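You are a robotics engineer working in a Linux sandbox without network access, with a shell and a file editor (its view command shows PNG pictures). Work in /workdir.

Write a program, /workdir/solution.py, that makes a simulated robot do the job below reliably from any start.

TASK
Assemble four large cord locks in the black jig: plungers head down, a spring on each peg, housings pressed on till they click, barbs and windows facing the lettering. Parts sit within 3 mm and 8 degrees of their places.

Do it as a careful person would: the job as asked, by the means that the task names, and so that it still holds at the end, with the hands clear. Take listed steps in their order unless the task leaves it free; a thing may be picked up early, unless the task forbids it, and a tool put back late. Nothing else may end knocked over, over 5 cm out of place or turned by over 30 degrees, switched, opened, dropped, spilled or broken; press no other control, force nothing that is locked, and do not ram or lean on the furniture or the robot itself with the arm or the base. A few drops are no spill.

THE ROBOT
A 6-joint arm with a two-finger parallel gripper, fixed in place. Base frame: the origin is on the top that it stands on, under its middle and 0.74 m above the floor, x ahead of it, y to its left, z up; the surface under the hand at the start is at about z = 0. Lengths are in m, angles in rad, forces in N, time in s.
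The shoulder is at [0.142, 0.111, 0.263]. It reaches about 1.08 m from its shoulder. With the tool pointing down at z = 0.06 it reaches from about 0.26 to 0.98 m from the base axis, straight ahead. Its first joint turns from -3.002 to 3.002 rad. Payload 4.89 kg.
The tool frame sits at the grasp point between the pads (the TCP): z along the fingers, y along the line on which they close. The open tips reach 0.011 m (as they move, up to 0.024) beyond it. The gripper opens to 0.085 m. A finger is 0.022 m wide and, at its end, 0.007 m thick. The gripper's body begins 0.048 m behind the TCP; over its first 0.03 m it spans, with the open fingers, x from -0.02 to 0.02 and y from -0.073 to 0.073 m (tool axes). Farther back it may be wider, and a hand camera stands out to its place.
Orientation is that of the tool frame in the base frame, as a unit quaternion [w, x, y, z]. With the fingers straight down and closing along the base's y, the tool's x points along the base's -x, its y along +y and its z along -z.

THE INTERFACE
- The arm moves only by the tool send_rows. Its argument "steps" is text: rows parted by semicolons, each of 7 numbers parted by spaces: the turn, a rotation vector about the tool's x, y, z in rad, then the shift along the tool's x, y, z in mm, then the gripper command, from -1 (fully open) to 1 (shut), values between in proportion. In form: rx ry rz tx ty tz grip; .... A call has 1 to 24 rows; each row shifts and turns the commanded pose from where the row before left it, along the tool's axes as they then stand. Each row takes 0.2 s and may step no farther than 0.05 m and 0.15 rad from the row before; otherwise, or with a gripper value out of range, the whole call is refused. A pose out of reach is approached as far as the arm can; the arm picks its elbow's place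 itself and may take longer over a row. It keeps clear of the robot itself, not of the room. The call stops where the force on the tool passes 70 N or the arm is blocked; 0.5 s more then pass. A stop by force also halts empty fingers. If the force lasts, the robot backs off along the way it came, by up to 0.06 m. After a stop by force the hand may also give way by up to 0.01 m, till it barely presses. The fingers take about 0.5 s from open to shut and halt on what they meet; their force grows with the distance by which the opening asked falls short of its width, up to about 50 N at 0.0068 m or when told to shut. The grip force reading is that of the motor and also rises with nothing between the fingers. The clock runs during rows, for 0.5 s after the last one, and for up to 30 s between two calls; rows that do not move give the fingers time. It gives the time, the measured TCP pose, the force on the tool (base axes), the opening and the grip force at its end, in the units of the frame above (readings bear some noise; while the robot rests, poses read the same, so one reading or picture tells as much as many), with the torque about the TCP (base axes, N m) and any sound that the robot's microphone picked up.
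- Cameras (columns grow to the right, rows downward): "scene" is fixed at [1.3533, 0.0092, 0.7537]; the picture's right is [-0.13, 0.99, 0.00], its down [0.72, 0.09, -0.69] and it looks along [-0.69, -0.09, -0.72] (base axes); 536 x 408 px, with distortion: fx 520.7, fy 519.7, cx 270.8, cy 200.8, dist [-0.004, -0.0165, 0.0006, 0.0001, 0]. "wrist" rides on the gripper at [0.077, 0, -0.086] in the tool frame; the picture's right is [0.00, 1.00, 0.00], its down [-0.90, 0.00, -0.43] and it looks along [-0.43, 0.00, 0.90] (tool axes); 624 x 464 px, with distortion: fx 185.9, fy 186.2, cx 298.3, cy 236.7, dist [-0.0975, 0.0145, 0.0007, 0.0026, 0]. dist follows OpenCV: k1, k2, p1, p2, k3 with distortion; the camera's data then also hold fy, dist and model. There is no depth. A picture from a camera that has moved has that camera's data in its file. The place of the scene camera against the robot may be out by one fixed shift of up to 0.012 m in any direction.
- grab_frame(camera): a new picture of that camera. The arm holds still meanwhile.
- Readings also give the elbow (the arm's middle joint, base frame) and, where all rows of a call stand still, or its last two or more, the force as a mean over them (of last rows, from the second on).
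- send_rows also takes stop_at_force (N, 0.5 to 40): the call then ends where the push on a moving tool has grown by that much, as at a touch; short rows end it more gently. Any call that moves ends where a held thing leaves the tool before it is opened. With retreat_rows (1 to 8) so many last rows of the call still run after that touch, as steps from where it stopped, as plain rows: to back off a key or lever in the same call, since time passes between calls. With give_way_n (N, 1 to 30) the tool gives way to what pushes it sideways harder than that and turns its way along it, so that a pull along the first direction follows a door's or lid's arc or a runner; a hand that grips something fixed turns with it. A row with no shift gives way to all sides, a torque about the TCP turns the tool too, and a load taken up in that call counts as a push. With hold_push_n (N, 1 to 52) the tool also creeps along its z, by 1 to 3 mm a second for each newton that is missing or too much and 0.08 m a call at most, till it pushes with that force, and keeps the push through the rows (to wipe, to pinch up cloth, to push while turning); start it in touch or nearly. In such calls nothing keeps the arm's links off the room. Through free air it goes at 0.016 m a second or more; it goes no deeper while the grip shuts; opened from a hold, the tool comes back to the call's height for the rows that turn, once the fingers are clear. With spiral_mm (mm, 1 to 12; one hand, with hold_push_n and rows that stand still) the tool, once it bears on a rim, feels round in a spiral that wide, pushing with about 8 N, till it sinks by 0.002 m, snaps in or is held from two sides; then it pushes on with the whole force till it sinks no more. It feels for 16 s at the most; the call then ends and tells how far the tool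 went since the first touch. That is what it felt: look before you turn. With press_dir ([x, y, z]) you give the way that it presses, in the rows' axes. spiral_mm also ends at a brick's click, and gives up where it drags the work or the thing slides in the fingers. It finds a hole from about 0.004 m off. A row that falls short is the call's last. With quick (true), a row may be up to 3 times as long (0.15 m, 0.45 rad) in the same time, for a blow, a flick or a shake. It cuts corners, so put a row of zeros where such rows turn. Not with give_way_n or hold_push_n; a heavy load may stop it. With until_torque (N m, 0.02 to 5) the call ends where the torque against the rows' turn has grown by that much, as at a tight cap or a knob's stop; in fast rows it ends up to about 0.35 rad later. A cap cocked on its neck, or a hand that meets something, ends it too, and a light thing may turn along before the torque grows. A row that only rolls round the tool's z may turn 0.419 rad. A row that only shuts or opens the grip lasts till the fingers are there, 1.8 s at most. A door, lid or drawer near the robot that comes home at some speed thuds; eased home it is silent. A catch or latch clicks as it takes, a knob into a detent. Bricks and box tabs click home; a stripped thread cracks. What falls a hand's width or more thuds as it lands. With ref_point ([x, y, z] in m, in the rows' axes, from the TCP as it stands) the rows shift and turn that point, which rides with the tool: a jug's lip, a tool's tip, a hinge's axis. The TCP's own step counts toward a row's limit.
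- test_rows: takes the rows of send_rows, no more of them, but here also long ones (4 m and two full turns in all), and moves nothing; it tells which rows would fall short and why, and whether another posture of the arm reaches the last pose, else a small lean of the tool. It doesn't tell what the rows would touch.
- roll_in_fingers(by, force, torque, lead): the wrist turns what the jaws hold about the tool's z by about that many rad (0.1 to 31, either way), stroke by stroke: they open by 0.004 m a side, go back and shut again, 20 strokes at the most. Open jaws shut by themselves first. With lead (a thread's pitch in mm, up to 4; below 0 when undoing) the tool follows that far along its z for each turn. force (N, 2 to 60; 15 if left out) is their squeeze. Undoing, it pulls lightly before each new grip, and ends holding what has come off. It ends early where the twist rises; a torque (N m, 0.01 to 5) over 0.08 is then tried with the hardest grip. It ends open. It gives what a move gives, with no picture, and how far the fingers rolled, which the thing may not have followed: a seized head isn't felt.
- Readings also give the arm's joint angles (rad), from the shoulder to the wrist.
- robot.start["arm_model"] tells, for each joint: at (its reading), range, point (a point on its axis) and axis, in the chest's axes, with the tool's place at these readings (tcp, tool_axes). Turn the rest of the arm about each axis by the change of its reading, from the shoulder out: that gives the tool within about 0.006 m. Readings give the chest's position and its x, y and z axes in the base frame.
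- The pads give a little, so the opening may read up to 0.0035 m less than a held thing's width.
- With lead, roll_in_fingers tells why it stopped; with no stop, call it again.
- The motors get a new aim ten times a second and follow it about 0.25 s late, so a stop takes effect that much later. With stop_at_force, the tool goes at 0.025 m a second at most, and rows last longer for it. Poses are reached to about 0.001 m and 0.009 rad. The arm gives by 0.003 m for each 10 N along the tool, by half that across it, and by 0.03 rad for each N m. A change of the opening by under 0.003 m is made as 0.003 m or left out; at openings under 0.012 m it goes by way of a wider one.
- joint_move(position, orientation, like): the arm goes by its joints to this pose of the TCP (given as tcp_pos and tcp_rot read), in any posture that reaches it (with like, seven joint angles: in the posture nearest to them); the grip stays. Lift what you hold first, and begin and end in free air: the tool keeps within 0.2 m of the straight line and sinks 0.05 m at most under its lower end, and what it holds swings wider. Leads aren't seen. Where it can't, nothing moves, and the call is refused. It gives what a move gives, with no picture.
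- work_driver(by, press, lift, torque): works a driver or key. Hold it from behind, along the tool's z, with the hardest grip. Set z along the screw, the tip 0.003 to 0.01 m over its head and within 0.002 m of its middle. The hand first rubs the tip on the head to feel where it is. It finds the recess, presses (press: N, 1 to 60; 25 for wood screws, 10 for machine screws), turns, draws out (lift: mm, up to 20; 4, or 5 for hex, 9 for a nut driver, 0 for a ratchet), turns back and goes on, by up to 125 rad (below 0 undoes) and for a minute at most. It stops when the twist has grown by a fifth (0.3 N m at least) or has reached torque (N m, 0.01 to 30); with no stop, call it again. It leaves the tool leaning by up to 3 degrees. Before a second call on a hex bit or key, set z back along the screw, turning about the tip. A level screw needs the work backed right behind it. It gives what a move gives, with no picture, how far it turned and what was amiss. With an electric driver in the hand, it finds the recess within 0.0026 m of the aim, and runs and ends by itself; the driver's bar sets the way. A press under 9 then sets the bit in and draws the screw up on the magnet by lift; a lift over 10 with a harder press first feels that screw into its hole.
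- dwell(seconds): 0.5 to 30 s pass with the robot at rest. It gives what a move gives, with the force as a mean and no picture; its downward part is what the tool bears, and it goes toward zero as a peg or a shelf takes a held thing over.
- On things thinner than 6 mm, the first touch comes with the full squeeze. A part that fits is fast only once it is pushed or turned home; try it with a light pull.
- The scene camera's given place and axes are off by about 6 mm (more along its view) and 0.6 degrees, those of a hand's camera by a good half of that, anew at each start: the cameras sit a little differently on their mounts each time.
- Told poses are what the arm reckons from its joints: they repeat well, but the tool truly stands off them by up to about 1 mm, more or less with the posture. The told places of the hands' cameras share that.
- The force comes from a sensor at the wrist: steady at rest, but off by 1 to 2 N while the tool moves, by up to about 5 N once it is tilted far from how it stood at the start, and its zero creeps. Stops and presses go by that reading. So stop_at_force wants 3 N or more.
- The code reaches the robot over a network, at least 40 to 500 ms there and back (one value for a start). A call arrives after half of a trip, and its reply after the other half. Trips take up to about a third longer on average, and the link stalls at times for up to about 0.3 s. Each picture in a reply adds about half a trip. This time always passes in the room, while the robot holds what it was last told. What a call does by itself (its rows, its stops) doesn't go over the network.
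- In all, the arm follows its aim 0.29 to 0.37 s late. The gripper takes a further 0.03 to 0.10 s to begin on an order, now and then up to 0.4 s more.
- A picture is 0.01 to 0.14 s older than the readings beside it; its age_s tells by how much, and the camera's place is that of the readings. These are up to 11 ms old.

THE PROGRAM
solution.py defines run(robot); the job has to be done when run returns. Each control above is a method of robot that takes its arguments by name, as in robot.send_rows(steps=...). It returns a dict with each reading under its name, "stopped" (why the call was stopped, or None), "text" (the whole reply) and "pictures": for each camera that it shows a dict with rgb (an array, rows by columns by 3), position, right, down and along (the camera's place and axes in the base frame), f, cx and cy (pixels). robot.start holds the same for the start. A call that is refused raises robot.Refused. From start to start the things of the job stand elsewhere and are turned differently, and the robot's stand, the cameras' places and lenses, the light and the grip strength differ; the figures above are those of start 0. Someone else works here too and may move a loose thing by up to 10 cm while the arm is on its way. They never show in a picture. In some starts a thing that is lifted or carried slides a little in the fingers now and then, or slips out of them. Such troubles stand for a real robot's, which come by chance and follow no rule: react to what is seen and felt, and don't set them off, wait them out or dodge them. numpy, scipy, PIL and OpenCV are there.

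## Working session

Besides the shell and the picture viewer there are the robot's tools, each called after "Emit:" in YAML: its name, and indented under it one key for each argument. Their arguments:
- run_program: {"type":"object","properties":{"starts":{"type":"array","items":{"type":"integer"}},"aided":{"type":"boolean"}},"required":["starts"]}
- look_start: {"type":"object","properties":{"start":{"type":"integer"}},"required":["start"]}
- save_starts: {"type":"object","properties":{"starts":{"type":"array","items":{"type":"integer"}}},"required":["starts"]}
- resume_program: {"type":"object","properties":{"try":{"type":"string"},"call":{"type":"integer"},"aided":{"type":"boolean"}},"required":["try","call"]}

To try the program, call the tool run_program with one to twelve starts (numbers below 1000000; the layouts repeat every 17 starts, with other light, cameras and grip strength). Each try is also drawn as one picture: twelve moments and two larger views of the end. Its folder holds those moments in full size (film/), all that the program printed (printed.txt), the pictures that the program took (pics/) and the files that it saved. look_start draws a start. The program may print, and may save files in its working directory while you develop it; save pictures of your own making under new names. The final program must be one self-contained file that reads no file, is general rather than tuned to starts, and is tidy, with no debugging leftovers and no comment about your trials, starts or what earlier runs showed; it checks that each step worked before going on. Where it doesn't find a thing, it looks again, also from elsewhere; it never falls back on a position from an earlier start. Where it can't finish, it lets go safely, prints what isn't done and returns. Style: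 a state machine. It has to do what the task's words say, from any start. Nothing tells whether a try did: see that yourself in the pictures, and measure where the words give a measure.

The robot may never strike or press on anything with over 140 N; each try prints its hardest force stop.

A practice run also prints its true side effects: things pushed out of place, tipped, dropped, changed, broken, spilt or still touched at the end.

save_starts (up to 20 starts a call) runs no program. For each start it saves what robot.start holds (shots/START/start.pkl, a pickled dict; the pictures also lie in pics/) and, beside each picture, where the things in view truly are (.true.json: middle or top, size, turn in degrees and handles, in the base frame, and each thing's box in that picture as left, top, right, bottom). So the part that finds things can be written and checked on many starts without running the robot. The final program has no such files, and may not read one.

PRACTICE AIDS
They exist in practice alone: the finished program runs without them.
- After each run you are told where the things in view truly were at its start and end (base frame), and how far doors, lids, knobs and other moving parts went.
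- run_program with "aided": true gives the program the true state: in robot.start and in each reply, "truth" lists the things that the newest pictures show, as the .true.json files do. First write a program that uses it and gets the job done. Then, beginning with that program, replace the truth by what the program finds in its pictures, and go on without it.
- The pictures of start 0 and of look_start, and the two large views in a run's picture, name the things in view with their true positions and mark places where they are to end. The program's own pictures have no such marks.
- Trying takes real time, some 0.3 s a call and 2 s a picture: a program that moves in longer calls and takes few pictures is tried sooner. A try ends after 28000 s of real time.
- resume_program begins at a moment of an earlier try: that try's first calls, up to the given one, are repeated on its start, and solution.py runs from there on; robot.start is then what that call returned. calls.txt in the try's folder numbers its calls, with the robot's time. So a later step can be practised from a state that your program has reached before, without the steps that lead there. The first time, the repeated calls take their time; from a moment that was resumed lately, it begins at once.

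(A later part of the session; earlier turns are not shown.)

Emit:
run_program:
  starts: [1014,1017,1003,1048,1053,1050]
  aided: true

```text
start 1014: the program ran to its end; ended at 1187 s after 614 calls; force stops 0; side effects: none; picture: runs/035_start1014/film.png
truly, at the start (base frame, m): large lock plunger middle [0.488, 0.436, 0.012], turned 60.0 degrees; large lock spring middle [0.458, 0.547, 0.023], turned -129.0 degrees; large lock plunger middle [0.574, 0.515, 0.012], turned -136.0 degrees; large lock plunger middle [0.485, 0.26, 0.012], turned -171.0 degrees; large lock plunger middle [0.443, 0.7, 0.012], turned -160.0 degrees; large lock spring middle [0.387, 0.458, 0.023], turned -129.0 degrees; large lock housing middle [0.554, 0.667, 0.007], turned -114.0 degrees; large lock housing middle [0.652, 0.352, 0.012], turned 46.0 degrees; large lock housing middle [0.467, 0.322, 0.007], turned -40.0 degrees; large lock housing middle [0.483, 0.605, 0.007], turned 148.0 degrees; spring rack middle [0.423, 0.502, 0.011], turned -129.0 degrees; yellow drawcord middle [0.313, 0.274, 0.003]; red drawcord middle [0.251, 0.212, 0.003]
truly, at the end (base frame, m): large lock plunger middle [0.546, 0.411, 0.028], turned -135.0 degrees; large lock plunger middle [0.582, 0.448, 0.028], turned -135.0 degrees; large lock plunger middle [0.619, 0.485, 0.028], turned -135.0 degrees; large lock plunger middle [0.509, 0.375, 0.028], turned -135.0 degrees; large lock housing middle [0.546, 0.411, 0.037], turned -135.0 degrees; large lock housing middle [0.582, 0.448, 0.037], turned -135.0 degrees; large lock housing middle [0.619, 0.485, 0.037], turned -135.0 degrees; large lock housing middle [0.509, 0.375, 0.037], turned -135.0 degrees; housing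 rack middle [0.627, 0.366, 0.011], turned -135.0 degrees; spring rack middle [0.423, 0.502, 0.011], turned -129.0 degrees; yellow cord tip middle [0.389, 0.227, 0.006], turned -135.0 degrees; plunger rack middle [0.571, 0.571, 0.007], turned -135.0 degrees; yellow drawcord middle [0.313, 0.274, 0.003]; yellow cord tip middle [0.359, 0.198, 0.006], turned -135.0 degrees; leaflet middle [0.803, 0.286, 0.133], turned -134.0 degrees; red cord tip middle [0.328, 0.167, 0.006], turned -135.0 degrees
clicked 4 setbacks 0 cpu 63
calls 614 pics 147 t 1186

start 1017: the program ran to its end; ended at 1378 s after 712 calls; force stops 0; side effects: none; picture: runs/035_start1017/film.png
truly, at the start (base frame, m): large lock plunger middle [0.897, -0.035, 0.012], turned -136.0 degrees; large lock plunger middle [0.61, -0.387, 0.012], turned 83.0 degrees; large lock spring middle [0.643, -0.08, 0.023], turned 174.0 degrees; large lock plunger middle [0.903, -0.128, 0.012], turned 74.0 degrees; large lock plunger middle [0.489, -0.225, 0.012], turned -166.0 degrees; large lock housing middle [0.581, -0.159, 0.013], turned -83.0 degrees; large lock housing middle [0.468, -0.137, 0.007], turned 65.0 degrees; large lock housing middle [0.772, -0.39, 0.007], turned 153.0 degrees; large lock housing middle [0.574, -0.285, 0.007], turned -148.0 degrees; spring rack middle [0.624, -0.079, 0.011], turned 174.0 degrees; plunger rack middle [0.683, -0.148, 0.007], turned -179.0 degrees; yellow drawcord middle [0.415, -0.178, 0.003]
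truly, at the end (base frame, m): large lock plunger middle [0.677, -0.245, 0.028], turned -180.0 degrees; large lock plunger middle [0.729, -0.245, 0.028], turned 180.0 degrees; large lock plunger middle [0.781, -0.245, 0.028], turned 180.0 degrees; large lock housing middle [0.625, -0.245, 0.037], turned 180.0 degrees; large lock housing middle [0.677, -0.245, 0.037], turned 180.0 degrees; large lock housing middle [0.729, -0.245, 0.037], turned 180.0 degrees; large lock housing middle [0.781, -0.245, 0.037], turned 180.0 degrees; housing rack middle [0.676, -0.31, 0.011], turned -176.0 degrees; plunger rack middle [0.683, -0.148, 0.007], turned -179.0 degrees; spring rack middle [0.625, -0.079, 0.011], turned 174.0 degrees; yellow cord tip middle [0.435, -0.264, 0.006], turned 180.0 degrees; yellow drawcord middle [0.415, -0.178, 0.003]; leaflet middle [0.712, -0.519, 0.133], turned 180.0 degrees; yellow cord tip middle [0.393, -0.264, 0.006], turned 180.0 degrees; red cord tip middle [0.349, -0.264, 0.006], turned 180.0 degrees; red drawcord middle [0.328, -0.178, 0.003]
move: the part has slipped from the fingers
clicked 4 setbacks 1 cpu 92
calls 712 pics 166 t 1378

start 1003: the program ran to its end; ended at 1275 s after 606 calls; force stops 0; side effects: none; picture: runs/035_start1003/film.png
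truly, at the start (base frame, m): large lock plunger middle [0.852, -0.181, 0.012], turned -144.0 degrees; large lock plunger middle [0.867, 0.027, 0.012], turned -42.0 degrees; large lock plunger middle [0.742, -0.106, 0.012], turned 2.0 degrees; large lock spring middle [0.591, -0.079, 0.023], turned -178.0 degrees; large lock plunger middle [0.944, -0.121, 0.012], turned -125.0 degrees; large lock spring middle [0.553, -0.08, 0.023], turned -178.0 degrees; large lock housing middle [0.77, 0.043, 0.007], turned 9.0 degrees; large lock housing middle [0.695, 0.0, 0.007], turned -161.0 degrees; large lock housing middle [0.925, -0.182, 0.007], turned -148.0 degrees; large lock housing middle [0.511, -0.013, 0.007], turned 140.0 degrees; red cord tip middle [0.357, -0.164, 0.006], turned 180.0 degrees; white cord tip middle [0.313, -0.164, 0.006], turned 180.0 degrees; red cord tip middle [0.399, -0.164, 0.006], turned 180.0 degrees; white cord tip middle [0.271, -0.164, 0.006], turned 180.0 degrees; yellow cord tip middle [0.443, -0.164, 0.006], turned 180.0 degrees; blue cord tip middle [0.226, -0.164, 0.006], turned 180.0 degrees
truly, at the end (base frame, m): large lock plunger middle [0.727, -0.146, 0.028], turned 180.0 degrees; large lock plunger middle [0.675, -0.145, 0.028], turned 180.0 degrees; large lock plunger middle [0.779, -0.145, 0.028], turned -180.0 degrees; large lock housing middle [0.779, -0.145, 0.037], turned 180.0 degrees; large lock housing middle [0.727, -0.146, 0.037], turned 180.0 degrees; large lock housing middle [0.831, -0.145, 0.037], turned -180.0 degrees; large lock housing middle [0.675, -0.145, 0.037], turned 180.0 degrees; spring rack middle [0.61, -0.078, 0.011], turned -178.0 degrees; housing rack middle [0.752, -0.235, 0.011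], turned 180.0 degrees; yellow cord tip middle [0.485, -0.164, 0.006], turned 180.0 degrees; plunger rack middle [0.857, -0.05, 0.007], turned 180.0 degrees; yellow drawcord middle [0.465, -0.078, 0.003]; yellow cord tip middle [0.443, -0.164, 0.006], turned 180.0 degrees; leaflet middle [0.84, -0.398, 0.133], turned 174.0 degrees; red cord tip middle [0.399, -0.164, 0.006], turned 180.0 degrees; red drawcord middle [0.378, -0.078, 0.003]
clicked 4 setbacks 0 cpu 70
calls 606 pics 145 t 1275

start 1048: the program ran to its end; ended at 1391 s after 672 calls; force stops 0; side effects: none; picture: runs/035_start1048/film.png
truly, at the start (base frame, m): large lock plunger middle [0.488, 0.436, 0.012], turned 60.0 degrees; large lock spring middle [0.458, 0.547, 0.023], turned -129.0 degrees; large lock plunger middle [0.574, 0.515, 0.012], turned -136.0 degrees; large lock plunger middle [0.485, 0.26, 0.012], turned -171.0 degrees; large lock spring middle [0.411, 0.487, 0.023], turned -129.0 degrees; large lock plunger middle [0.443, 0.7, 0.012], turned -160.0 degrees; large lock spring middle [0.387, 0.458, 0.023], turned -129.0 degrees; large lock housing middle [0.554, 0.667, 0.007], turned -114.0 degrees; large lock housing middle [0.652, 0.352, 0.012], turned 46.0 degrees; large lock housing middle [0.467, 0.322, 0.007], turned -40.0 degrees; large lock housing middle [0.483, 0.605, 0.007], turned 148.0 degrees; spring rack middle [0.423, 0.502, 0.011], turned -129.0 degrees
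truly, at the end (base frame, m): large lock plunger middle [0.583, 0.448, 0.028], turned -135.0 degrees; large lock plunger middle [0.546, 0.411, 0.028], turned -135.0 degrees; large lock plunger middle [0.619, 0.485, 0.028], turned -135.0 degrees; large lock plunger middle [0.509, 0.375, 0.028], turned -135.0 degrees; large lock housing middle [0.583, 0.448, 0.037], turned -135.0 degrees; large lock housing middle [0.509, 0.375, 0.037], turned -135.0 degrees; large lock housing middle [0.619, 0.485, 0.037], turned -135.0 degrees; large lock housing middle [0.546, 0.411, 0.037], turned -135.0 degrees; housing rack middle [0.628, 0.366, 0.011], turned -135.0 degrees; spring rack middle [0.423, 0.503, 0.011], turned -129.0 degrees; yellow cord tip middle [0.389, 0.227, 0.006], turned -135.0 degrees; plunger rack middle [0.571, 0.571, 0.007], turned -135.0 degrees; yellow drawcord middle [0.313, 0.274, 0.003]; yellow cord tip middle [0.359, 0.198, 0.006], turned -135.0 degrees; leaflet middle [0.803, 0.285, 0.133], turned -134.0 degrees; red cord tip middle [0.328, 0.167, 0.006], turned -135.0 degrees
fit: the spring is not in the fingers as it should be
clicked 4 setbacks 1 cpu 88
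calls 672 pics 160 t 1390

start 1053: the program ran to its end; ended at 1407 s after 672 calls; force stops 0; side effects: none; picture: runs/035_start1053/film.png
truly, at the start (base frame, m): large lock plunger middle [0.829, -0.278, 0.012], turned -13.0 degrees; large lock spring middle [0.643, -0.249, 0.023], turned -177.0 degrees; large lock plunger middle [0.516, -0.059, 0.012], turned -146.0 degrees; large lock plunger middle [0.519, -0.201, 0.012], turned 19.0 degrees; large lock spring middle [0.567, -0.253, 0.023], turned -177.0 degrees; large lock plunger middle [0.625, -0.119, 0.012], turned 61.0 degrees; large lock spring middle [0.529, -0.255, 0.023], turned -177.0 degrees; large lock housing middle [0.447, -0.337, 0.007], turned -26.0 degrees; large lock housing middle [0.789, -0.148, 0.007], turned -5.0 degrees; large lock housing middle [0.559, -0.336, 0.007], turned -178.0 degrees; large lock housing middle [0.555, -0.137, 0.007], turned 179.0 degrees
truly, at the end (base frame, m): large lock plunger middle [0.731, -0.295, 0.028], turned -180.0 degrees; large lock plunger middle [0.575, -0.295, 0.028], turned 180.0 degrees; large lock plunger middle [0.679, -0.297, 0.029], turned -180.0 degrees; large lock plunger middle [0.627, -0.295, 0.028], turned -180.0 degrees; large lock housing middle [0.731, -0.295, 0.037], turned -180.0 degrees; large lock housing middle [0.627, -0.295, 0.037], turned -180.0 degrees; large lock housing middle [0.679, -0.298, 0.037], turned -180.0 degrees; large lock housing middle [0.575, -0.295, 0.037], turned -179.0 degrees; spring rack middle [0.586, -0.252, 0.011], turned -177.0 degrees; housing rack middle [0.653, -0.385, 0.011], turned 180.0 degrees; plunger rack middle [0.703, -0.178, 0.007], turned 179.0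 degrees; yellow cord tip middle [0.385, -0.314, 0.006], turned 180.0 degrees; yellow drawcord middle [0.365, -0.228, 0.003]; yellow cord tip middle [0.344, -0.314, 0.006], turned -180.0 degrees; leaflet middle [0.759, -0.537, 0.133], turned 174.0 degrees; red drawcord middle [0.278, -0.228, 0.003]
clicked 4 setbacks 0 cpu 63
calls 672 pics 163 t 1407

start 1050: the program ran to its end; ended at 1337 s after 666 calls; force stops 0; side effects: none; picture: runs/035_start1050/film.png
truly, at the start (base frame, m): large lock plunger middle [0.788, -0.297, 0.012], turned 3.0 degrees; large lock plunger middle [0.721, -0.34, 0.012], turned -54.0 degrees; large lock plunger middle [0.673, -0.329, 0.012], turned -153.0 degrees; large lock plunger middle [0.578, -0.196, 0.012], turned -122.0 degrees; large lock housing middle [0.445, -0.348, 0.007], turned 51.0 degrees; large lock housing middle [0.754, -0.247, 0.007], turned 9.0 degrees; large lock housing middle [0.433, -0.408, 0.007], turned -171.0 degrees; large lock housing middle [0.356, -0.163, 0.007], turned -26.0 degrees; red cord tip middle [0.249, -0.314, 0.006], turned 180.0 degrees; yellow cord tip middle [0.294, -0.314, 0.006], turned -180.0 degrees; red cord tip middle [0.208, -0.314, 0.006], turned -180.0 degrees; yellow cord tip middle [0.335, -0.314, 0.006], turned 180.0 degrees; white cord tip middle [0.163, -0.314, 0.006], turned 180.0 degrees; white cord tip middle [0.122, -0.314, 0.006], turned -180.0 degrees; blue cord tip middle [0.076, -0.314, 0.006], turned 180.0 degrees
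truly, at the end (base frame, m): large lock housing middle [0.525, -0.295, 0.037], turned -179.0 degrees; large lock housing middle [0.681, -0.295, 0.037], turned -180.0 degrees; large lock housing middle [0.577, -0.295, 0.037], turned -179.0 degrees; large lock housing middle [0.629, -0.295, 0.037], turned -180.0 degrees; spring rack middle [0.495, -0.251, 0.011], turned 177.0 degrees; housing rack middle [0.603, -0.385, 0.011], turned 180.0 degrees; yellow cord tip middle [0.335, -0.314, 0.006], turned 180.0 degrees; plunger rack middle [0.708, -0.2, 0.007], turned 180.0 degrees; yellow drawcord middle [0.315, -0.228, 0.003]; yellow cord tip middle [0.294, -0.314, 0.006], turned -180.0 degrees; red cord tip middle [0.249, -0.314, 0.006], turned 180.0 degrees; leaflet middle [0.728, -0.551, 0.133], turned -177.0 degrees; red drawcord middle [0.228, -0.228, 0.003]; red cord tip middle [0.208, -0.314, 0.006], turned -180.0 degrees; white cord tip middle [0.163, -0.314, 0.006], turned 180.0 degrees; white drawcord middle [0.143, -0.228, 0.003]
clicked 4 setbacks 0 cpu 92
calls 666 pics 161 t 1336
```

```bash
cd /workdir && ls && wc -l src/*.py && ls runs | tail -20
```

```text
dev
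mk.sh
pics
runs
shots
solution.py
src
start0
   123 src/a_geometry.py
   206 src/b_arm.py
   215 src/c_view.py
   345 src/d_shapes.py
   119 src/e_fit.py
   253 src/f_scene.py
   112 src/f_springs.py
   296 src/g_plan.py
   248 src/h_look.py
   158 src/i_hands.py
   228 src/j_job.py
  2303 total
025_start59
026_start59
027_start59
028_start49
028_start53
028_start59
029_start68
029_start76
029_start78
029_start79
029_start80
029_start84
033_start68
034_start76
035_start1003
035_start1014
035_start1017
035_start1048
035_start1050
035_start1053
```

```bash
cd /workdir && cat src/i_hands.py
```

```text
# ---------------------------------------------------------------- handling the parts

OVERHANG = 0.016


class Worker(Scout):
    """Picks parts up, sets them down and fits them."""

    def __init__(self, robot):
        super().__init__(robot)
        self.load = None

    def check_load(self):
        part, grasp = self.load
        if not -2 * MM < self.arm.width - grasp.width < 1.6 * MM:
            raise Setback(f"the {part.shape.name} is not in the fingers as it should be")

    def still_there(self, part):
        view = self.snap()
        seen = fit_pose(part.shape, part.pose, [view], spread_of(3, 0.2, 1, 8), boxes=self.bench.boxes())
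        return seen.agreement > 0.25 and np.linalg.norm(seen.place - part.place) < 2.5 * MM

    def feel_ground(self, part, tool):
        """Lowers the fingers onto what the part rests on. Gives how much higher that is than thought."""
        arm = self.arm
        touched = arm.feel(raised(tool, part.ground - 2.5 * MM - underside(tool, arm.opening)), 3)
        excess = underside(arm.pose, arm.opening) - part.ground if touched else 0.0
        if excess > 1.8 * MM:
            raise Setback("the fingers do not reach the ground")
        return excess

    def pick(self, part, grasp):
        arm, tool = self.arm, grasp.tool(part.pose)
        hover = nudge(tool, np.r_[grasp.away * 0.035, 0, 0, 0])
        arm.set_opening(grasp.opening)
        self.travel(hover)
        if part.shape is not SPRING and not self.still_there(part):
            raise Setback(f"the {part.shape.name} has moved")
        self.bench.failed_picks.append(tool)
        if not arm.settle(hover) or arm.feel(tool, 4, stride=2 * MM) > 1.5 * MM:
            raise Setback("something is in the way of the fingers")
        if underside(tool, grasp.width) < part.ground + 2 * MM:
            tool = raised(tool, self.feel_ground(part, tool))
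            if part.shape is not SPRING:  # a spring would roll under fingertips that stand off the ground
                arm.settle(tool)
        miss = gap(arm.pose, tool)[:3] @ tool[:3, :3]
        grasp.held = shift(miss[0], 0, miss[2]) @ grasp.held
        arm.set_opening(0.0)
        self.load = part, grasp
        self.check_load()
        self.bench.loose.remove(part)
        arm.stride = arm.LOADED_STRIDE
        arm.move(raised(arm.aim, 0.02))
        self.check_load()
        self.bench.failed_picks.pop()

    def carry_to(self, tool):
        self.travel(tool, OVERHANG)
        self.check_load()

    def release(self):
        arm, (_, grasp) = self.arm, self.load
        arm.set_opening(grasp.opening)
        self.load, arm.stride = None, arm.FREE_STRIDE
        arm.back_off(EZ, 0.04)

    def set_down(self, target):
        """Lowers the held part till it touches the table, and lets go."""
        arm, (part, grasp) = self.arm, self.load
        tool = grasp.tool(target)
        self.bench.used_spots = np.r_[self.bench.used_spots, [target[:3, 3]]]
        self.carry_to(raised(tool, 0.035))
        left = arm.feel(raised(tool, 6 * MM), 3, stride=2 * MM)
        self.check_load()
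        if left > 6 * MM:
            self.bench.spots = self.bench.spots[apart(self.bench.spots, target[:3, 3]) > 0.08]
            raise Setback("the free spot is taken")
        if not left:
            arm.feel(raised(tool, -5 * MM), 3)
        self.check_load()
        self.release()
        part.pose, part.ground, part.merit, part.passed_over = target, 0.0, 0.8, False
        self.bench.loose.append(part)

    def seat(self, target):
        """Lowers the held part into its place, feeling around for it where it stops short."""
        arm, (part, grasp) = self.arm, self.load
        shape, tool = part.shape, grasp.tool(target)
        self.carry_to(raised(tool, shape.entry + 8 * MM))
        for offset in shape.search:
            goal = shift(*target[:3, :2] @ offset * MM) @ tool
            if not arm.settle(raised(goal, shape.entry)):
                raise Setback("stopped above the jig")
            left = arm.feel(raised(goal, -2 * MM), shape.seat_force, stride=1.25 * MM)
            self.check_load()
            if left - 2 * MM < shape.seat_play:
                self.release()
                return
        raise Setback(f"the {shape.name} does not go in")

    def sits_well(self, part, seat):
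        """Whether a part is in its seat. A spring is felt for; the others are measured, and must face the lettering."""
        if part.shape is SPRING:
            excess = self.touch_top(part)
            self.arm.back_off(EZ, 0.03)
            return abs(excess) < 3 * MM
        views, boxes = [], self.bench.jig.boxes()
        for leans in part.shape.looks:
            views += self.views_around(seat, leans)
            seen = fit_pose(part.shape, seat, views, spread_of(2, 2, 8, 8), (4, 3, 2, 1.5, 1, 1), boxes)
            if read_marks(seen, views, boxes) > 1.2 and seen.agreement > 0.4:
                break
        part.pose, part.agreement, miss = seen.pose, seen.agreement, gap(seat, seen.pose)
        return seen.agreement > 0.4 and np.linalg.norm(miss[:3]) < 2.2 * MM and np.linalg.norm(miss[3:]) < 6 * DEG

    def touch_top(self, part):
        """Feels down on a part with shut fingers. Gives how much higher than its top they stop."""
        arm, top = self.arm, part.place[2] + part.shape.half[2]
        tool = tool_pose(np.r_[part.place[:2], top + tip_reach(0)], self.handy_yaw(self.bench.jig.pose))
        arm.set_opening(0.0)
        self.travel(raised(tool, 0.028))
        if not arm.feel(raised(tool, 0.012), 4, stride=4 * MM):
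            arm.settle(raised(tool, 8 * MM))
            arm.feel(raised(tool, -4 * MM), 3)
        return underside(arm.pose, 0.0) - top

    def press(self, housing):
        """Presses on a housing, harder and harder, till it clicks."""
        arm, before = self.arm, self.arm.snaps
        if abs(self.touch_top(housing)) < 3 * MM:
            for force in (20, 32, 44, 52, 52):
                if arm.snaps == before:
                    arm.push(force)
        arm.back_off(EZ, 0.04)
        return arm.snaps > before

    def free_hand(self):
        """Gets the hand clear and empty; what it still holds is set down on the table."""
        arm = self.arm
        if self.load and (self.load[0] in self.bench.loose or arm.width < 2 * MM):
            self.release()
        arm.back_off(EZ, max(0.005, TRAVEL_HEIGHT + OVERHANG - underside(arm.aim, arm.opening)))
        if self.load:
            part, grasp = self.load
            grasp.width, grasp.opening = arm.width, arm.width + 12 * MM
            rests = sorted(part.shape.upright() + part.shape.flat(), key=lambda rest: slant(-grasp.tool(rest)[:3, 2])
                           + (not stands_clear(grasp.tool(rest), grasp.width, -2 * MM)))
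            target = self.bench.free_place(Thing(part.shape, arm.pose @ grasp.held), grasp, rests[0])
            self.set_down(part.pose if target is None else target)

    def let_go(self):
        """Lowers what the hand holds till it touches, opens, and draws back."""
        if self.load:
            self.arm.feel(raised(self.arm.aim, -underside(self.arm.aim, self.arm.opening)), 3, stride=2 * MM)
            self.release()
        self.arm.back_off(EZ, 0.08)
```

```bash
cd /workdir && cat src/j_job.py
```

```text
# ---------------------------------------------------------------- the job

class State(Enum):
    FIND_JIG = auto()
    CALIBRATE = auto()
    SURVEY = auto()
    CHOOSE = auto()
    CLEAR = auto()
    INSPECT = auto()
    MOVE = auto()
    FIT = auto()
    CHECK = auto()
    TAKE_OFF = auto()
    PRESS = auto()
    RECOVER = auto()
    FINISH = auto()


class Job:
    """The state machine. Each state has a method of its name that does its step and gives the next state."""
    MOST_STEPS, MOST_SETBACKS, MOST_VAIN_SURVEYS = 320, 30, 4

    def __init__(self, robot):
        self.worker = Worker(robot)
        self.arm, self.bench = self.worker.arm, self.worker.bench
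        self.troubles = (Setback, robot.Refused)
        self.calibrated = False
        self.lock = self.part = self.plan = None
        self.visits = []
        self.setbacks = self.vain_surveys = self.moves = 0

    def run(self):
        state = State.FIND_JIG
        for _ in range(self.MOST_STEPS):
            if state is State.FINISH:
                break
            try:
                state = getattr(self, state.name.lower())()
            except self.troubles as trouble:
                print(f"{state.name.lower()}: {trouble}")
                self.setbacks += 1
                state = State.RECOVER if self.setbacks <= self.MOST_SETBACKS else State.FINISH
        self.finish()

    def find_jig(self):
        if self.worker.seek_jig():
            return State.CALIBRATE
        print("The jig was not found.")
        return State.FINISH

    def calibrate(self):
        """Maps the table, and measures the jig together with the camera's place on the hand."""
        worker, jig = self.worker, self.bench.jig
        views = worker.overview(wide=False)
        worker.map_obstacles(views)
        close = worker.jig_views()
        worker.calibrate_on(views + close, (10, 8, 6, 4, 3, 2, 1.5))
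        for _ in range(2):
            worker.map_table(views)
            worker.calibrate_on(views + close, (3, 2, 1.5, 1, 1))
        worker.note_fixtures(views)
        jig.pose = jig.pose @ shift(slot_offset(jig, close))
        if lettering_contrast(jig, close) < 0:
            jig.pose = jig.pose @ turn(EZ * np.pi)
        self.calibrated = True
        return State.CHOOSE

    def survey(self):
        """Maps the table anew, with close views of doubtful locks. After vain surveys it looks harder."""
        worker = self.worker
        views = worker.overview(wide=self.vain_surveys % 2 == 1)
        views += worker.lock_views([lock for lock in self.bench.locks if lock.doubtful or self.vain_surveys > 1])
        if self.vain_surveys > 2:
            worker.fixtures = 0.0
        if self.vain_surveys > 3:
            worker.fixed_bulk = False
        worker.thorough = self.vain_surveys > 1
        worker.map_table(views)
        return State.CHOOSE

    def promise(self, part):
        """A find counts for less the more often it was looked at, and if it lies far from the jig."""
        visits = sum(apart(part.place, place) < 0.015 for place in self.visits)
        return part.merit - 0.15 * visits - max(0.0, apart(part.place, self.bench.jig.place) - 0.3)

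    def choose(self):
        """Doubts are settled first. Then come all plungers, then all springs, then all housings."""
        bench = self.bench
        locks = [lock for lock in bench.locks if not lock.clicked and not lock.given_up]
        if not locks:
            return State.FINISH
        lock = self.lock = min(locks, key=lambda lock: (not lock.doubtful, bool(lock.lacking), len(lock.parts)))
        parts = sorted((part for part in bench.loose if not part.passed_over), key=self.promise, reverse=True)
        in_the_way = [part for part in parts if self.promise(part) > 0.1 and bench.lies_on(lock, part)]
        if in_the_way:
            self.part, lock.doubtful = in_the_way[0], True
            return State.CLEAR
        if lock.doubtful:
            return State.CHECK
        if not lock.lacking:
            return State.PRESS
        shape = lock.lacking[0]
        wanted = ([part for part in parts if part.shape is shape]
                  + [part for part in parts if SPRING not in (shape, part.shape) and part.merit < SURE])
        if wanted:
            self.part = wanted[0]
            return State.INSPECT
        self.vain_surveys += 1
        if self.vain_surveys <= self.MOST_VAIN_SURVEYS:
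            return State.SURVEY
        print(f"No further {shape.name} was found that could be taken.")
        lock.given_up = True
        return State.CHOOSE

    def look_at_part(self):
        """Looks closely at the chosen part. What stays unclear there is passed over till the next survey."""
        expected = self.part
        self.visits.append(expected.place)
        self.part = self.worker.inspect(expected)
        if self.part is None and expected.merit > SURE:
            raise Setback(f"the {expected.shape.name} is not where it was seen")
        for part in self.bench.loose:
            if part.merit < SURE and apart(part.place, expected.place) < SAME_PLACE:
                part.passed_over = True
        return self.part

    def clear(self):
        """Plans to take a part that is in the way to a free spot. What proves to be nothing no longer bars the lock."""
        bench, part = self.bench, self.look_at_part()
        self.plan = part and bench.plan_move(part)
        if self.plan:
            for other in bench.loose:
                other.passed_over = False
            return State.MOVE
        if part:
            part.passed_over = True
        else:
            bench.loose = [other for other in bench.loose if other.merit > LIKELY or not bench.lies_on(self.lock, other)]
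        return State.CHOOSE

    def inspect(self):
        """Looks closely at the chosen part, and plans how to handle it."""
        bench, part = self.bench, self.look_at_part()
        if part is None or part.shape is not self.lock.lacking[0]:
            return State.CHOOSE
        self.plan = bench.plan_fitting(part, bench.seat(self.lock, part.shape))
        if self.plan:
            return State.FIT
        self.plan = bench.plan_move(part)
        if self.plan:
            return State.MOVE
        part.passed_over = True
        neighbours = [other for other in bench.loose
                      if apart(other.place, part.place) < 0.06 and not other.passed_over and not bench.on_pin(other)]
        self.part = min(neighbours, key=lambda other: apart(other.place, part.place), default=None)
        return State.CLEAR if self.part else State.CHOOSE

    def move(self):
        """Sets the part down on a free spot, upright if that can be."""
        self.moves += 1
        if self.moves % 5 == 0:
            raise Setback("moving parts about does not help")
        grasp, target = self.plan
        self.worker.pick(self.part, grasp)
        self.worker.set_down(target)
        wanted = not self.lock.doubtful and self.part.shape in self.lock.lacking[:1]
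        return State.INSPECT if wanted else State.CHOOSE

    def fit(self):
        """Puts the part on the lock. Once it has been over its seat it may be there, whatever goes wrong."""
        (grasp, target), lock = self.plan, self.lock
        self.moves = 0
        self.worker.pick(self.part, grasp)
        snaps = self.arm.snaps
        try:
            self.worker.seat(target)
        finally:
            if apart((self.arm.pose @ grasp.held)[:3, 3], target[:3, 3]) < 0.03:
                lock.parts.append(Thing(self.part.shape, target))
                lock.doubtful = True
                lock.clicked = self.part.shape is HOUSING and self.arm.snaps > snaps
        return State.CHOOSE

    def check(self):
        """Makes sure that the top part of the lock sits in its place, the right way round."""
        lock = self.lock
        if lock.parts and not self.worker.sits_well(lock.parts[-1], self.bench.seat(lock, lock.parts[-1].shape)):
            return State.TAKE_OFF
        lock.doubtful, self.vain_surveys = False, 0
        return State.TAKE_OFF if lock.vain_presses == 2 else State.CHOOSE

    def take_off(self):
        """Plans to take the top part off the lock again; if it was not seen there, it has to be sought."""
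        bench, part = self.bench, self.lock.parts.pop()
        self.lock.doubtful, self.lock.vain_presses = True, 0
        part.ground = bench.ground_under(part)
        self.part, self.plan = part, part.agreement > 0.4 and bench.plan_move(part)
        if not self.plan:
            raise Setback(f"the {part.shape.name} does not sit as it should")
        bench.loose.append(part)
        return State.MOVE

    def press(self):
        """Presses the housing home."""
        lock = self.lock
        lock.clicked = self.worker.press(lock.parts[-1])
        if not lock.clicked:
            lock.doubtful = True
            lock.vain_presses += 1
        return State.CHOOSE

    def recover(self):
        self.worker.free_hand()
        return State.SURVEY if self.calibrated else State.FIND_JIG

    def finish(self):
        for step in (self.worker.free_hand, self.worker.let_go):
            try:
                step()
            except self.troubles as trouble:
                print(f"finish: {trouble}")
        for number, lock in enumerate(self.bench.locks, 1):
            if not lock.clicked:
                print(f"Not done: lock {number} lacks {', '.join(shape.name for shape in lock.lacking) or 'the click'}.")


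def run(robot):
    Job(robot).run()
```

```bash
cd /workdir && ls runs/035_start1053 && tail -n 90 runs/035_start1053/log.txt | cut -c1-220
```

```text
calls.txt
data.pkl
film
film.png
log.txt
pics
printed.txt
solution.py
 358  744    lifted w 13.7 [463.5 -185.0 34.1 | 0.0 0.0 0.1] true [ 463 -184   34] y0 t0 d[-0.5  1.  -0.1]
 361  753    carried w 13.7 [730.5 -295.2 73.8 | 179.9 -0.1 0.3] true [ 730 -295   74] y180 t0 d[-0.5  0.2  0.2]
 367  768    feel left 2.3 under 32.3 xy [ 0.32 -0.29] F [-0.5 -0.6  1.4] 
 377  781 seated housing True [-0.8 0.5 0.2 | -0.1 0.1 0.1] 0.84 lead 2.5 true [ 731 -295   38] y-179 t0 d[-0.8  0.7 -0.2]
 377  781 == press 0 housing
 382  792    feel left 4.7 under 52.7 xy [ 0.03 -0.33] F [ 0.1 -0.5  0.9] 
 383  796    push 20 under 50.7 [-5.3  0.5 19.5] snap
 399  834 insp housing [559.4 -336.5 7.1 | -177.6 0.0 90.0] 0.85 lead 0.7 gr 0 true [ 559 -336    7] y-178 t90 d[-0.4  0.5 -0.1]
 399  834 == move 1 housing
 399  834 pick w43.2 o55.2 tilt 0 camz 0.00 held [0.0 0.0 16.0 | 90.0 0.0 -90.0] under 1.1
 402  840    there True 0.85 [-0.18 -0.6  -0.01]
 405  849    feel left 3.3 under 0.7 xy [ 0.24 -0.19] F [ 0.2 -0.7  1.2] 
 413  861    lifted w 43.2 [559.9 -336.4 27.8 | -177.4 0.0 89.8] true [ 559 -336   27] y-178 t90 d[-0.9  0.4 -0.8]
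 416  870    carried w 43.2 [463.4 -162.5 41.6 | 120.1 0.1 89.9] true [ 463 -162   41] y120 t90 d[-0.4  0.5 -0.6]
 418  877    feel left 5.4 under 1.4 xy [-0.59  0.65] F [ 0.5 -0.4  0.8] 
 424  886 NEW large lock housing [0.465, -0.167, 0.007] 120.0 90
 432  904 insp housing [465.8 -167.3 7.1 | 120.2 0.0 90.0] 0.89 lead 1.1 gr 0 true [ 465 -167    7] y120 t90 d[-0.8  0.3 -0.1]
 432  904 == move 1 housing
 432  904 pick w43.2 o55.2 tilt 55 camz 0.82 held [-6.5 0.0 17.5 | 90.0 -0.0 -145.0] under 0.8
 435  912    there True 0.90 [-0.42  0.16  0.01]
 438  921    feel left 3.1 under 0.6 xy [0.29 0.21] F [0.6 1.8 1.2] 
 446  933    lifted w 43.2 [466.2 -167.7 27.7 | 120.1 -0.1 90.0] true [ 465 -167   27] y121 t90 d[-1.2  0.7 -0.7]
 449  942    carried w 43.2 [463.7 -163.1 48.8 | 0.2 -0.1 0.1] true [ 463 -163   48] y-1 t1 d[-0.7  0.1 -0.8]
 451  948    feel left 6.3 under 1.2 xy [0.1  0.06] F [0.7 2.2 1.6] 
 458  962 NEW large lock housing [0.463, -0.163, 0.014] -1.0 0
 462  969 insp housing [464.1 -163.9 13.9 | -1.6 0.0 0.0] 0.84 lead 2.8 gr 0 true [ 463 -163   14] y-1 t0 d[-1.1  0.9  0.1]
 462  969 == fit 1 housing
 462  969 pick w13.7 o25.7 tilt 0 camz 0.00 held [0.0 0.0 18.1 | 0.0 0.0 180.0] under 7.9
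 466  979    there True 0.88 [ 0.2  -0.06  0.01]
 472  990    lifted w 13.7 [463.7 -163.9 34.2 | -1.6 0.2 -0.3] true [ 463 -164   34] y-2 t0 d[-0.7 -0.1 -0.2]
 475  999    carried w 13.7 [679.5 -294.5 73.1 | -179.8 -0.2 -0.0] true [ 679 -294   73] y-180 t0 d[-0.5  0.5 -0.1]
 479 1011    feel left 2.2 under 33.1 xy [ 0.08 -0.83] F [0.2 0.3 0.8] 
 489 1024 seated housing True [-0.2 1.1 0.2 | -0.4 0.4 0.2] 0.83 lead 2.1 true [ 679 -296   38] y-180 t0 d[-0.6  0.2 -0.2]
 489 1024 == press 1 housing
 497 1041    feel left 4.2 under 52.3 xy [0.1  0.12] F [0.  0.3 1. ] 
 498 1044    push 20 under 51.4 [-3.   1.8 21.1] None
 499 1047    push 32 under 50.4 [-6.4  1.4 31.9] snap
 512 1071 insp housing [789.5 -149.1 7.1 | -5.3 0.0 90.0] 0.88 lead 1.9 gr 0 true [ 789 -148    7] y-5 t90 d[-0.5  1.1 -0.1]
 512 1071 == move 2 housing
 512 1071 pick w43.2 o55.2 tilt 0 camz 0.00 held [0.0 0.0 16.0 | 90.0 0.0 -90.0] under 1.1
 516 1082    there True 0.95 [-0.09  0.41 -0.01]
 520 1092    feel left 3.3 under 0.9 xy [0.51 0.65] F [0.3 0.3 0.4] 
 524 1097    lifted w 43.2 [789.7 -149.0 28.1 | -5.2 -0.1 90.1] true [ 789 -149   27] y-5 t90 d[-0.7  0.  -1.1]
 526 1102    carried w 43.2 [820.9 -99.7 42.4 | 0.2 -0.3 90.3] true [820 -99  41] y0 t90 d[-0.9  0.7 -1.4]
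 528 1108    feel left 6.3 under 2.2 xy [0.3  0.24] F [-0.2  0.9  0.5] 
 535 1121 NEW large lock housing [0.821, -0.099, 0.007] 0.0 90
 537 1124 NEW blue bridge [1.34, -0.033, 0.025] -180.0 0
 539 1128 insp housing [821.6 -99.8 7.1 | 0.1 0.0 90.0] 0.88 lead 1.5 gr 0 true [821 -99   7] y0 t90 d[-0.6  0.8 -0.1]
 539 1128 == move 2 housing
 539 1128 pick w43.2 o55.2 tilt 55 camz 0.82 held [-6.5 0.0 17.5 | 90.0 0.0 -145.0] under 0.8
 542 1136    there True 0.89 [-0.13  0.42 -0.01]
 545 1145    feel left 3.5 under 1.0 xy [ 0.25 -0.81] F [-1.4 -1.7  1.2] 
 549 1150    lifted w 43.2 [821.6 -99.9 27.0 | 0.1 0.1 89.9] true [821 -99  26] y0 t90 d[-0.6  0.9 -1. ]
 552 1158    carried w 43.2 [821.0 -99.7 48.9 | 60.1 -0.3 0.1] true [ 821 -100   48] y60 t0 d[ 0.  -0.3 -0.9]
 554 1165    feel left 6.7 under 1.8 xy [0.65 0.18] F [0.3 2.  2.2] 
 561 1177 NEW large lock housing [0.821, -0.1, 0.014] 60.0 0
 565 1184 insp housing [821.9 -100.4 14.2 | 60.0 0.0 0.0] 0.89 lead 2.8 gr 0 true [ 821 -100   14] y60 t0 d[-0.9  0.4 -0.2]
 565 1184 == fit 2 housing
 565 1184 pick w13.7 o25.7 tilt 0 camz 0.00 held [0.0 0.0 18.1 | 0.0 0.0 180.0] under 8.2
 569 1194    there True 0.90 [ 0.07 -0.16  0.01]
 574 1204    lifted w 13.7 [821.6 -100.3 34.0 | 60.3 -0.4 0.0] true [ 821 -100   34] y60 t0 d[-0.6  0.3  0. ]
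 577 1212    carried w 13.7 [627.7 -295.6 72.3 | -179.7 -0.0 0.1] true [ 627 -295   73] y-180 t0 d[-0.7  0.6  0.7]
 579 1220    feel left 2.2 under 33.4 xy [0.17 0.08] F [ 0.3 -0.1  1.3] 
 589 1236 seated housing True [-0.2 0.1 0.4 | -0.3 0.3 0.0] 0.84 lead 2.9 true [ 627 -295   38] y-180 t0 d[-0.8  0.6 -0.4]
 589 1236 == press 2 housing
 597 1252    feel left 4.4 under 52.6 xy [ 0.12 -0.48] F [ 0.5 -0.1  0.4] 
 598 1256    push 20 under 50.5 [-4.5  0.  21. ] snap
 607 1271 insp housing [555.8 -137.5 7.1 | 178.9 0.0 90.0] 0.90 lead 1.4 gr 0 true [ 555 -137    7] y179 t90 d[-0.8  0.5 -0.1]
 607 1271 == move 3 housing
 607 1271 pick w43.2 o55.2 tilt 45 camz 0.71 held [-5.0 0.0 18.5 | 90.0 0.0 -135.0] under 0.4
 611 1282    there True 0.89 [-0.09  0.19  0.01]
 616 1293    feel left 3.3 under 0.8 xy [0.27 0.41] F [0.6 2.6 2.8] 
 621 1300    lifted w 43.2 [555.4 -137.2 28.1 | 178.9 -0.1 90.1] true [ 555 -137   27] y179 t90 d[-0.4  0.2 -1.1]
 624 1310    carried w 43.2 [506.1 -162.5 48.6 | 160.1 -0.2 0.0] true [ 506 -161   48] y160 t0 d[-0.1  1.5 -0.6]
 626 1316    feel left 6.1 under 0.9 xy [-0.08  0.82] F [-1.  -1.7  1.4] 
 632 1327 NEW large lock housing [0.505, -0.161, 0.014] 160.0 0
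 636 1335 insp housing [506.1 -161.8 13.7 | 159.7 0.0 0.0] 0.81 lead 2.9 gr 0 true [ 505 -161   14] y160 t0 d[-1.1  0.8  0.3]
 636 1335 == fit 3 housing
 636 1335 pick w13.7 o25.7 tilt 0 camz 0.00 held [0.0 0.0 18.1 | 0.0 0.0 180.0] under 7.7
 639 1341    there True 0.85 [-0.18  0.09  0.01]
 644 1351    lifted w 13.7 [505.8 -161.6 34.1 | 160.0 0.1 0.1] true [ 505 -161   34] y160 t0 d[-0.8  0.6 -0.1]
 646 1356    carried w 13.7 [575.9 -295.9 73.3 | 179.9 -0.1 -0.1] true [ 575 -295   73] y180 t0 d[-0.9  0.9 -0.3]
 658 1380 seated housing True [-0.2 0.5 0.2 | -0.1 0.1 0.8] 0.81 lead 2.9 true [ 575 -295   38] y-180 t0 d[-0.8  1.  -0.2]
 658 1380 == press 3 housing
 664 1392    feel left 4.2 under 52.3 xy [-0.03  0.03] F [ 0.4 -0.4  1.4] 
 665 1396    push 20 under 51.6 [-1.8  0.6 20. ] None
 666 1399    push 32 under 50.5 [-5.3  1.3 30.9] snap
 668 1402 == finish 3 housing
 672 1407 !! clicked 4 setbacks 0 cpu 63
 672 1407 !! calls 672 pics 163 t 1407
```

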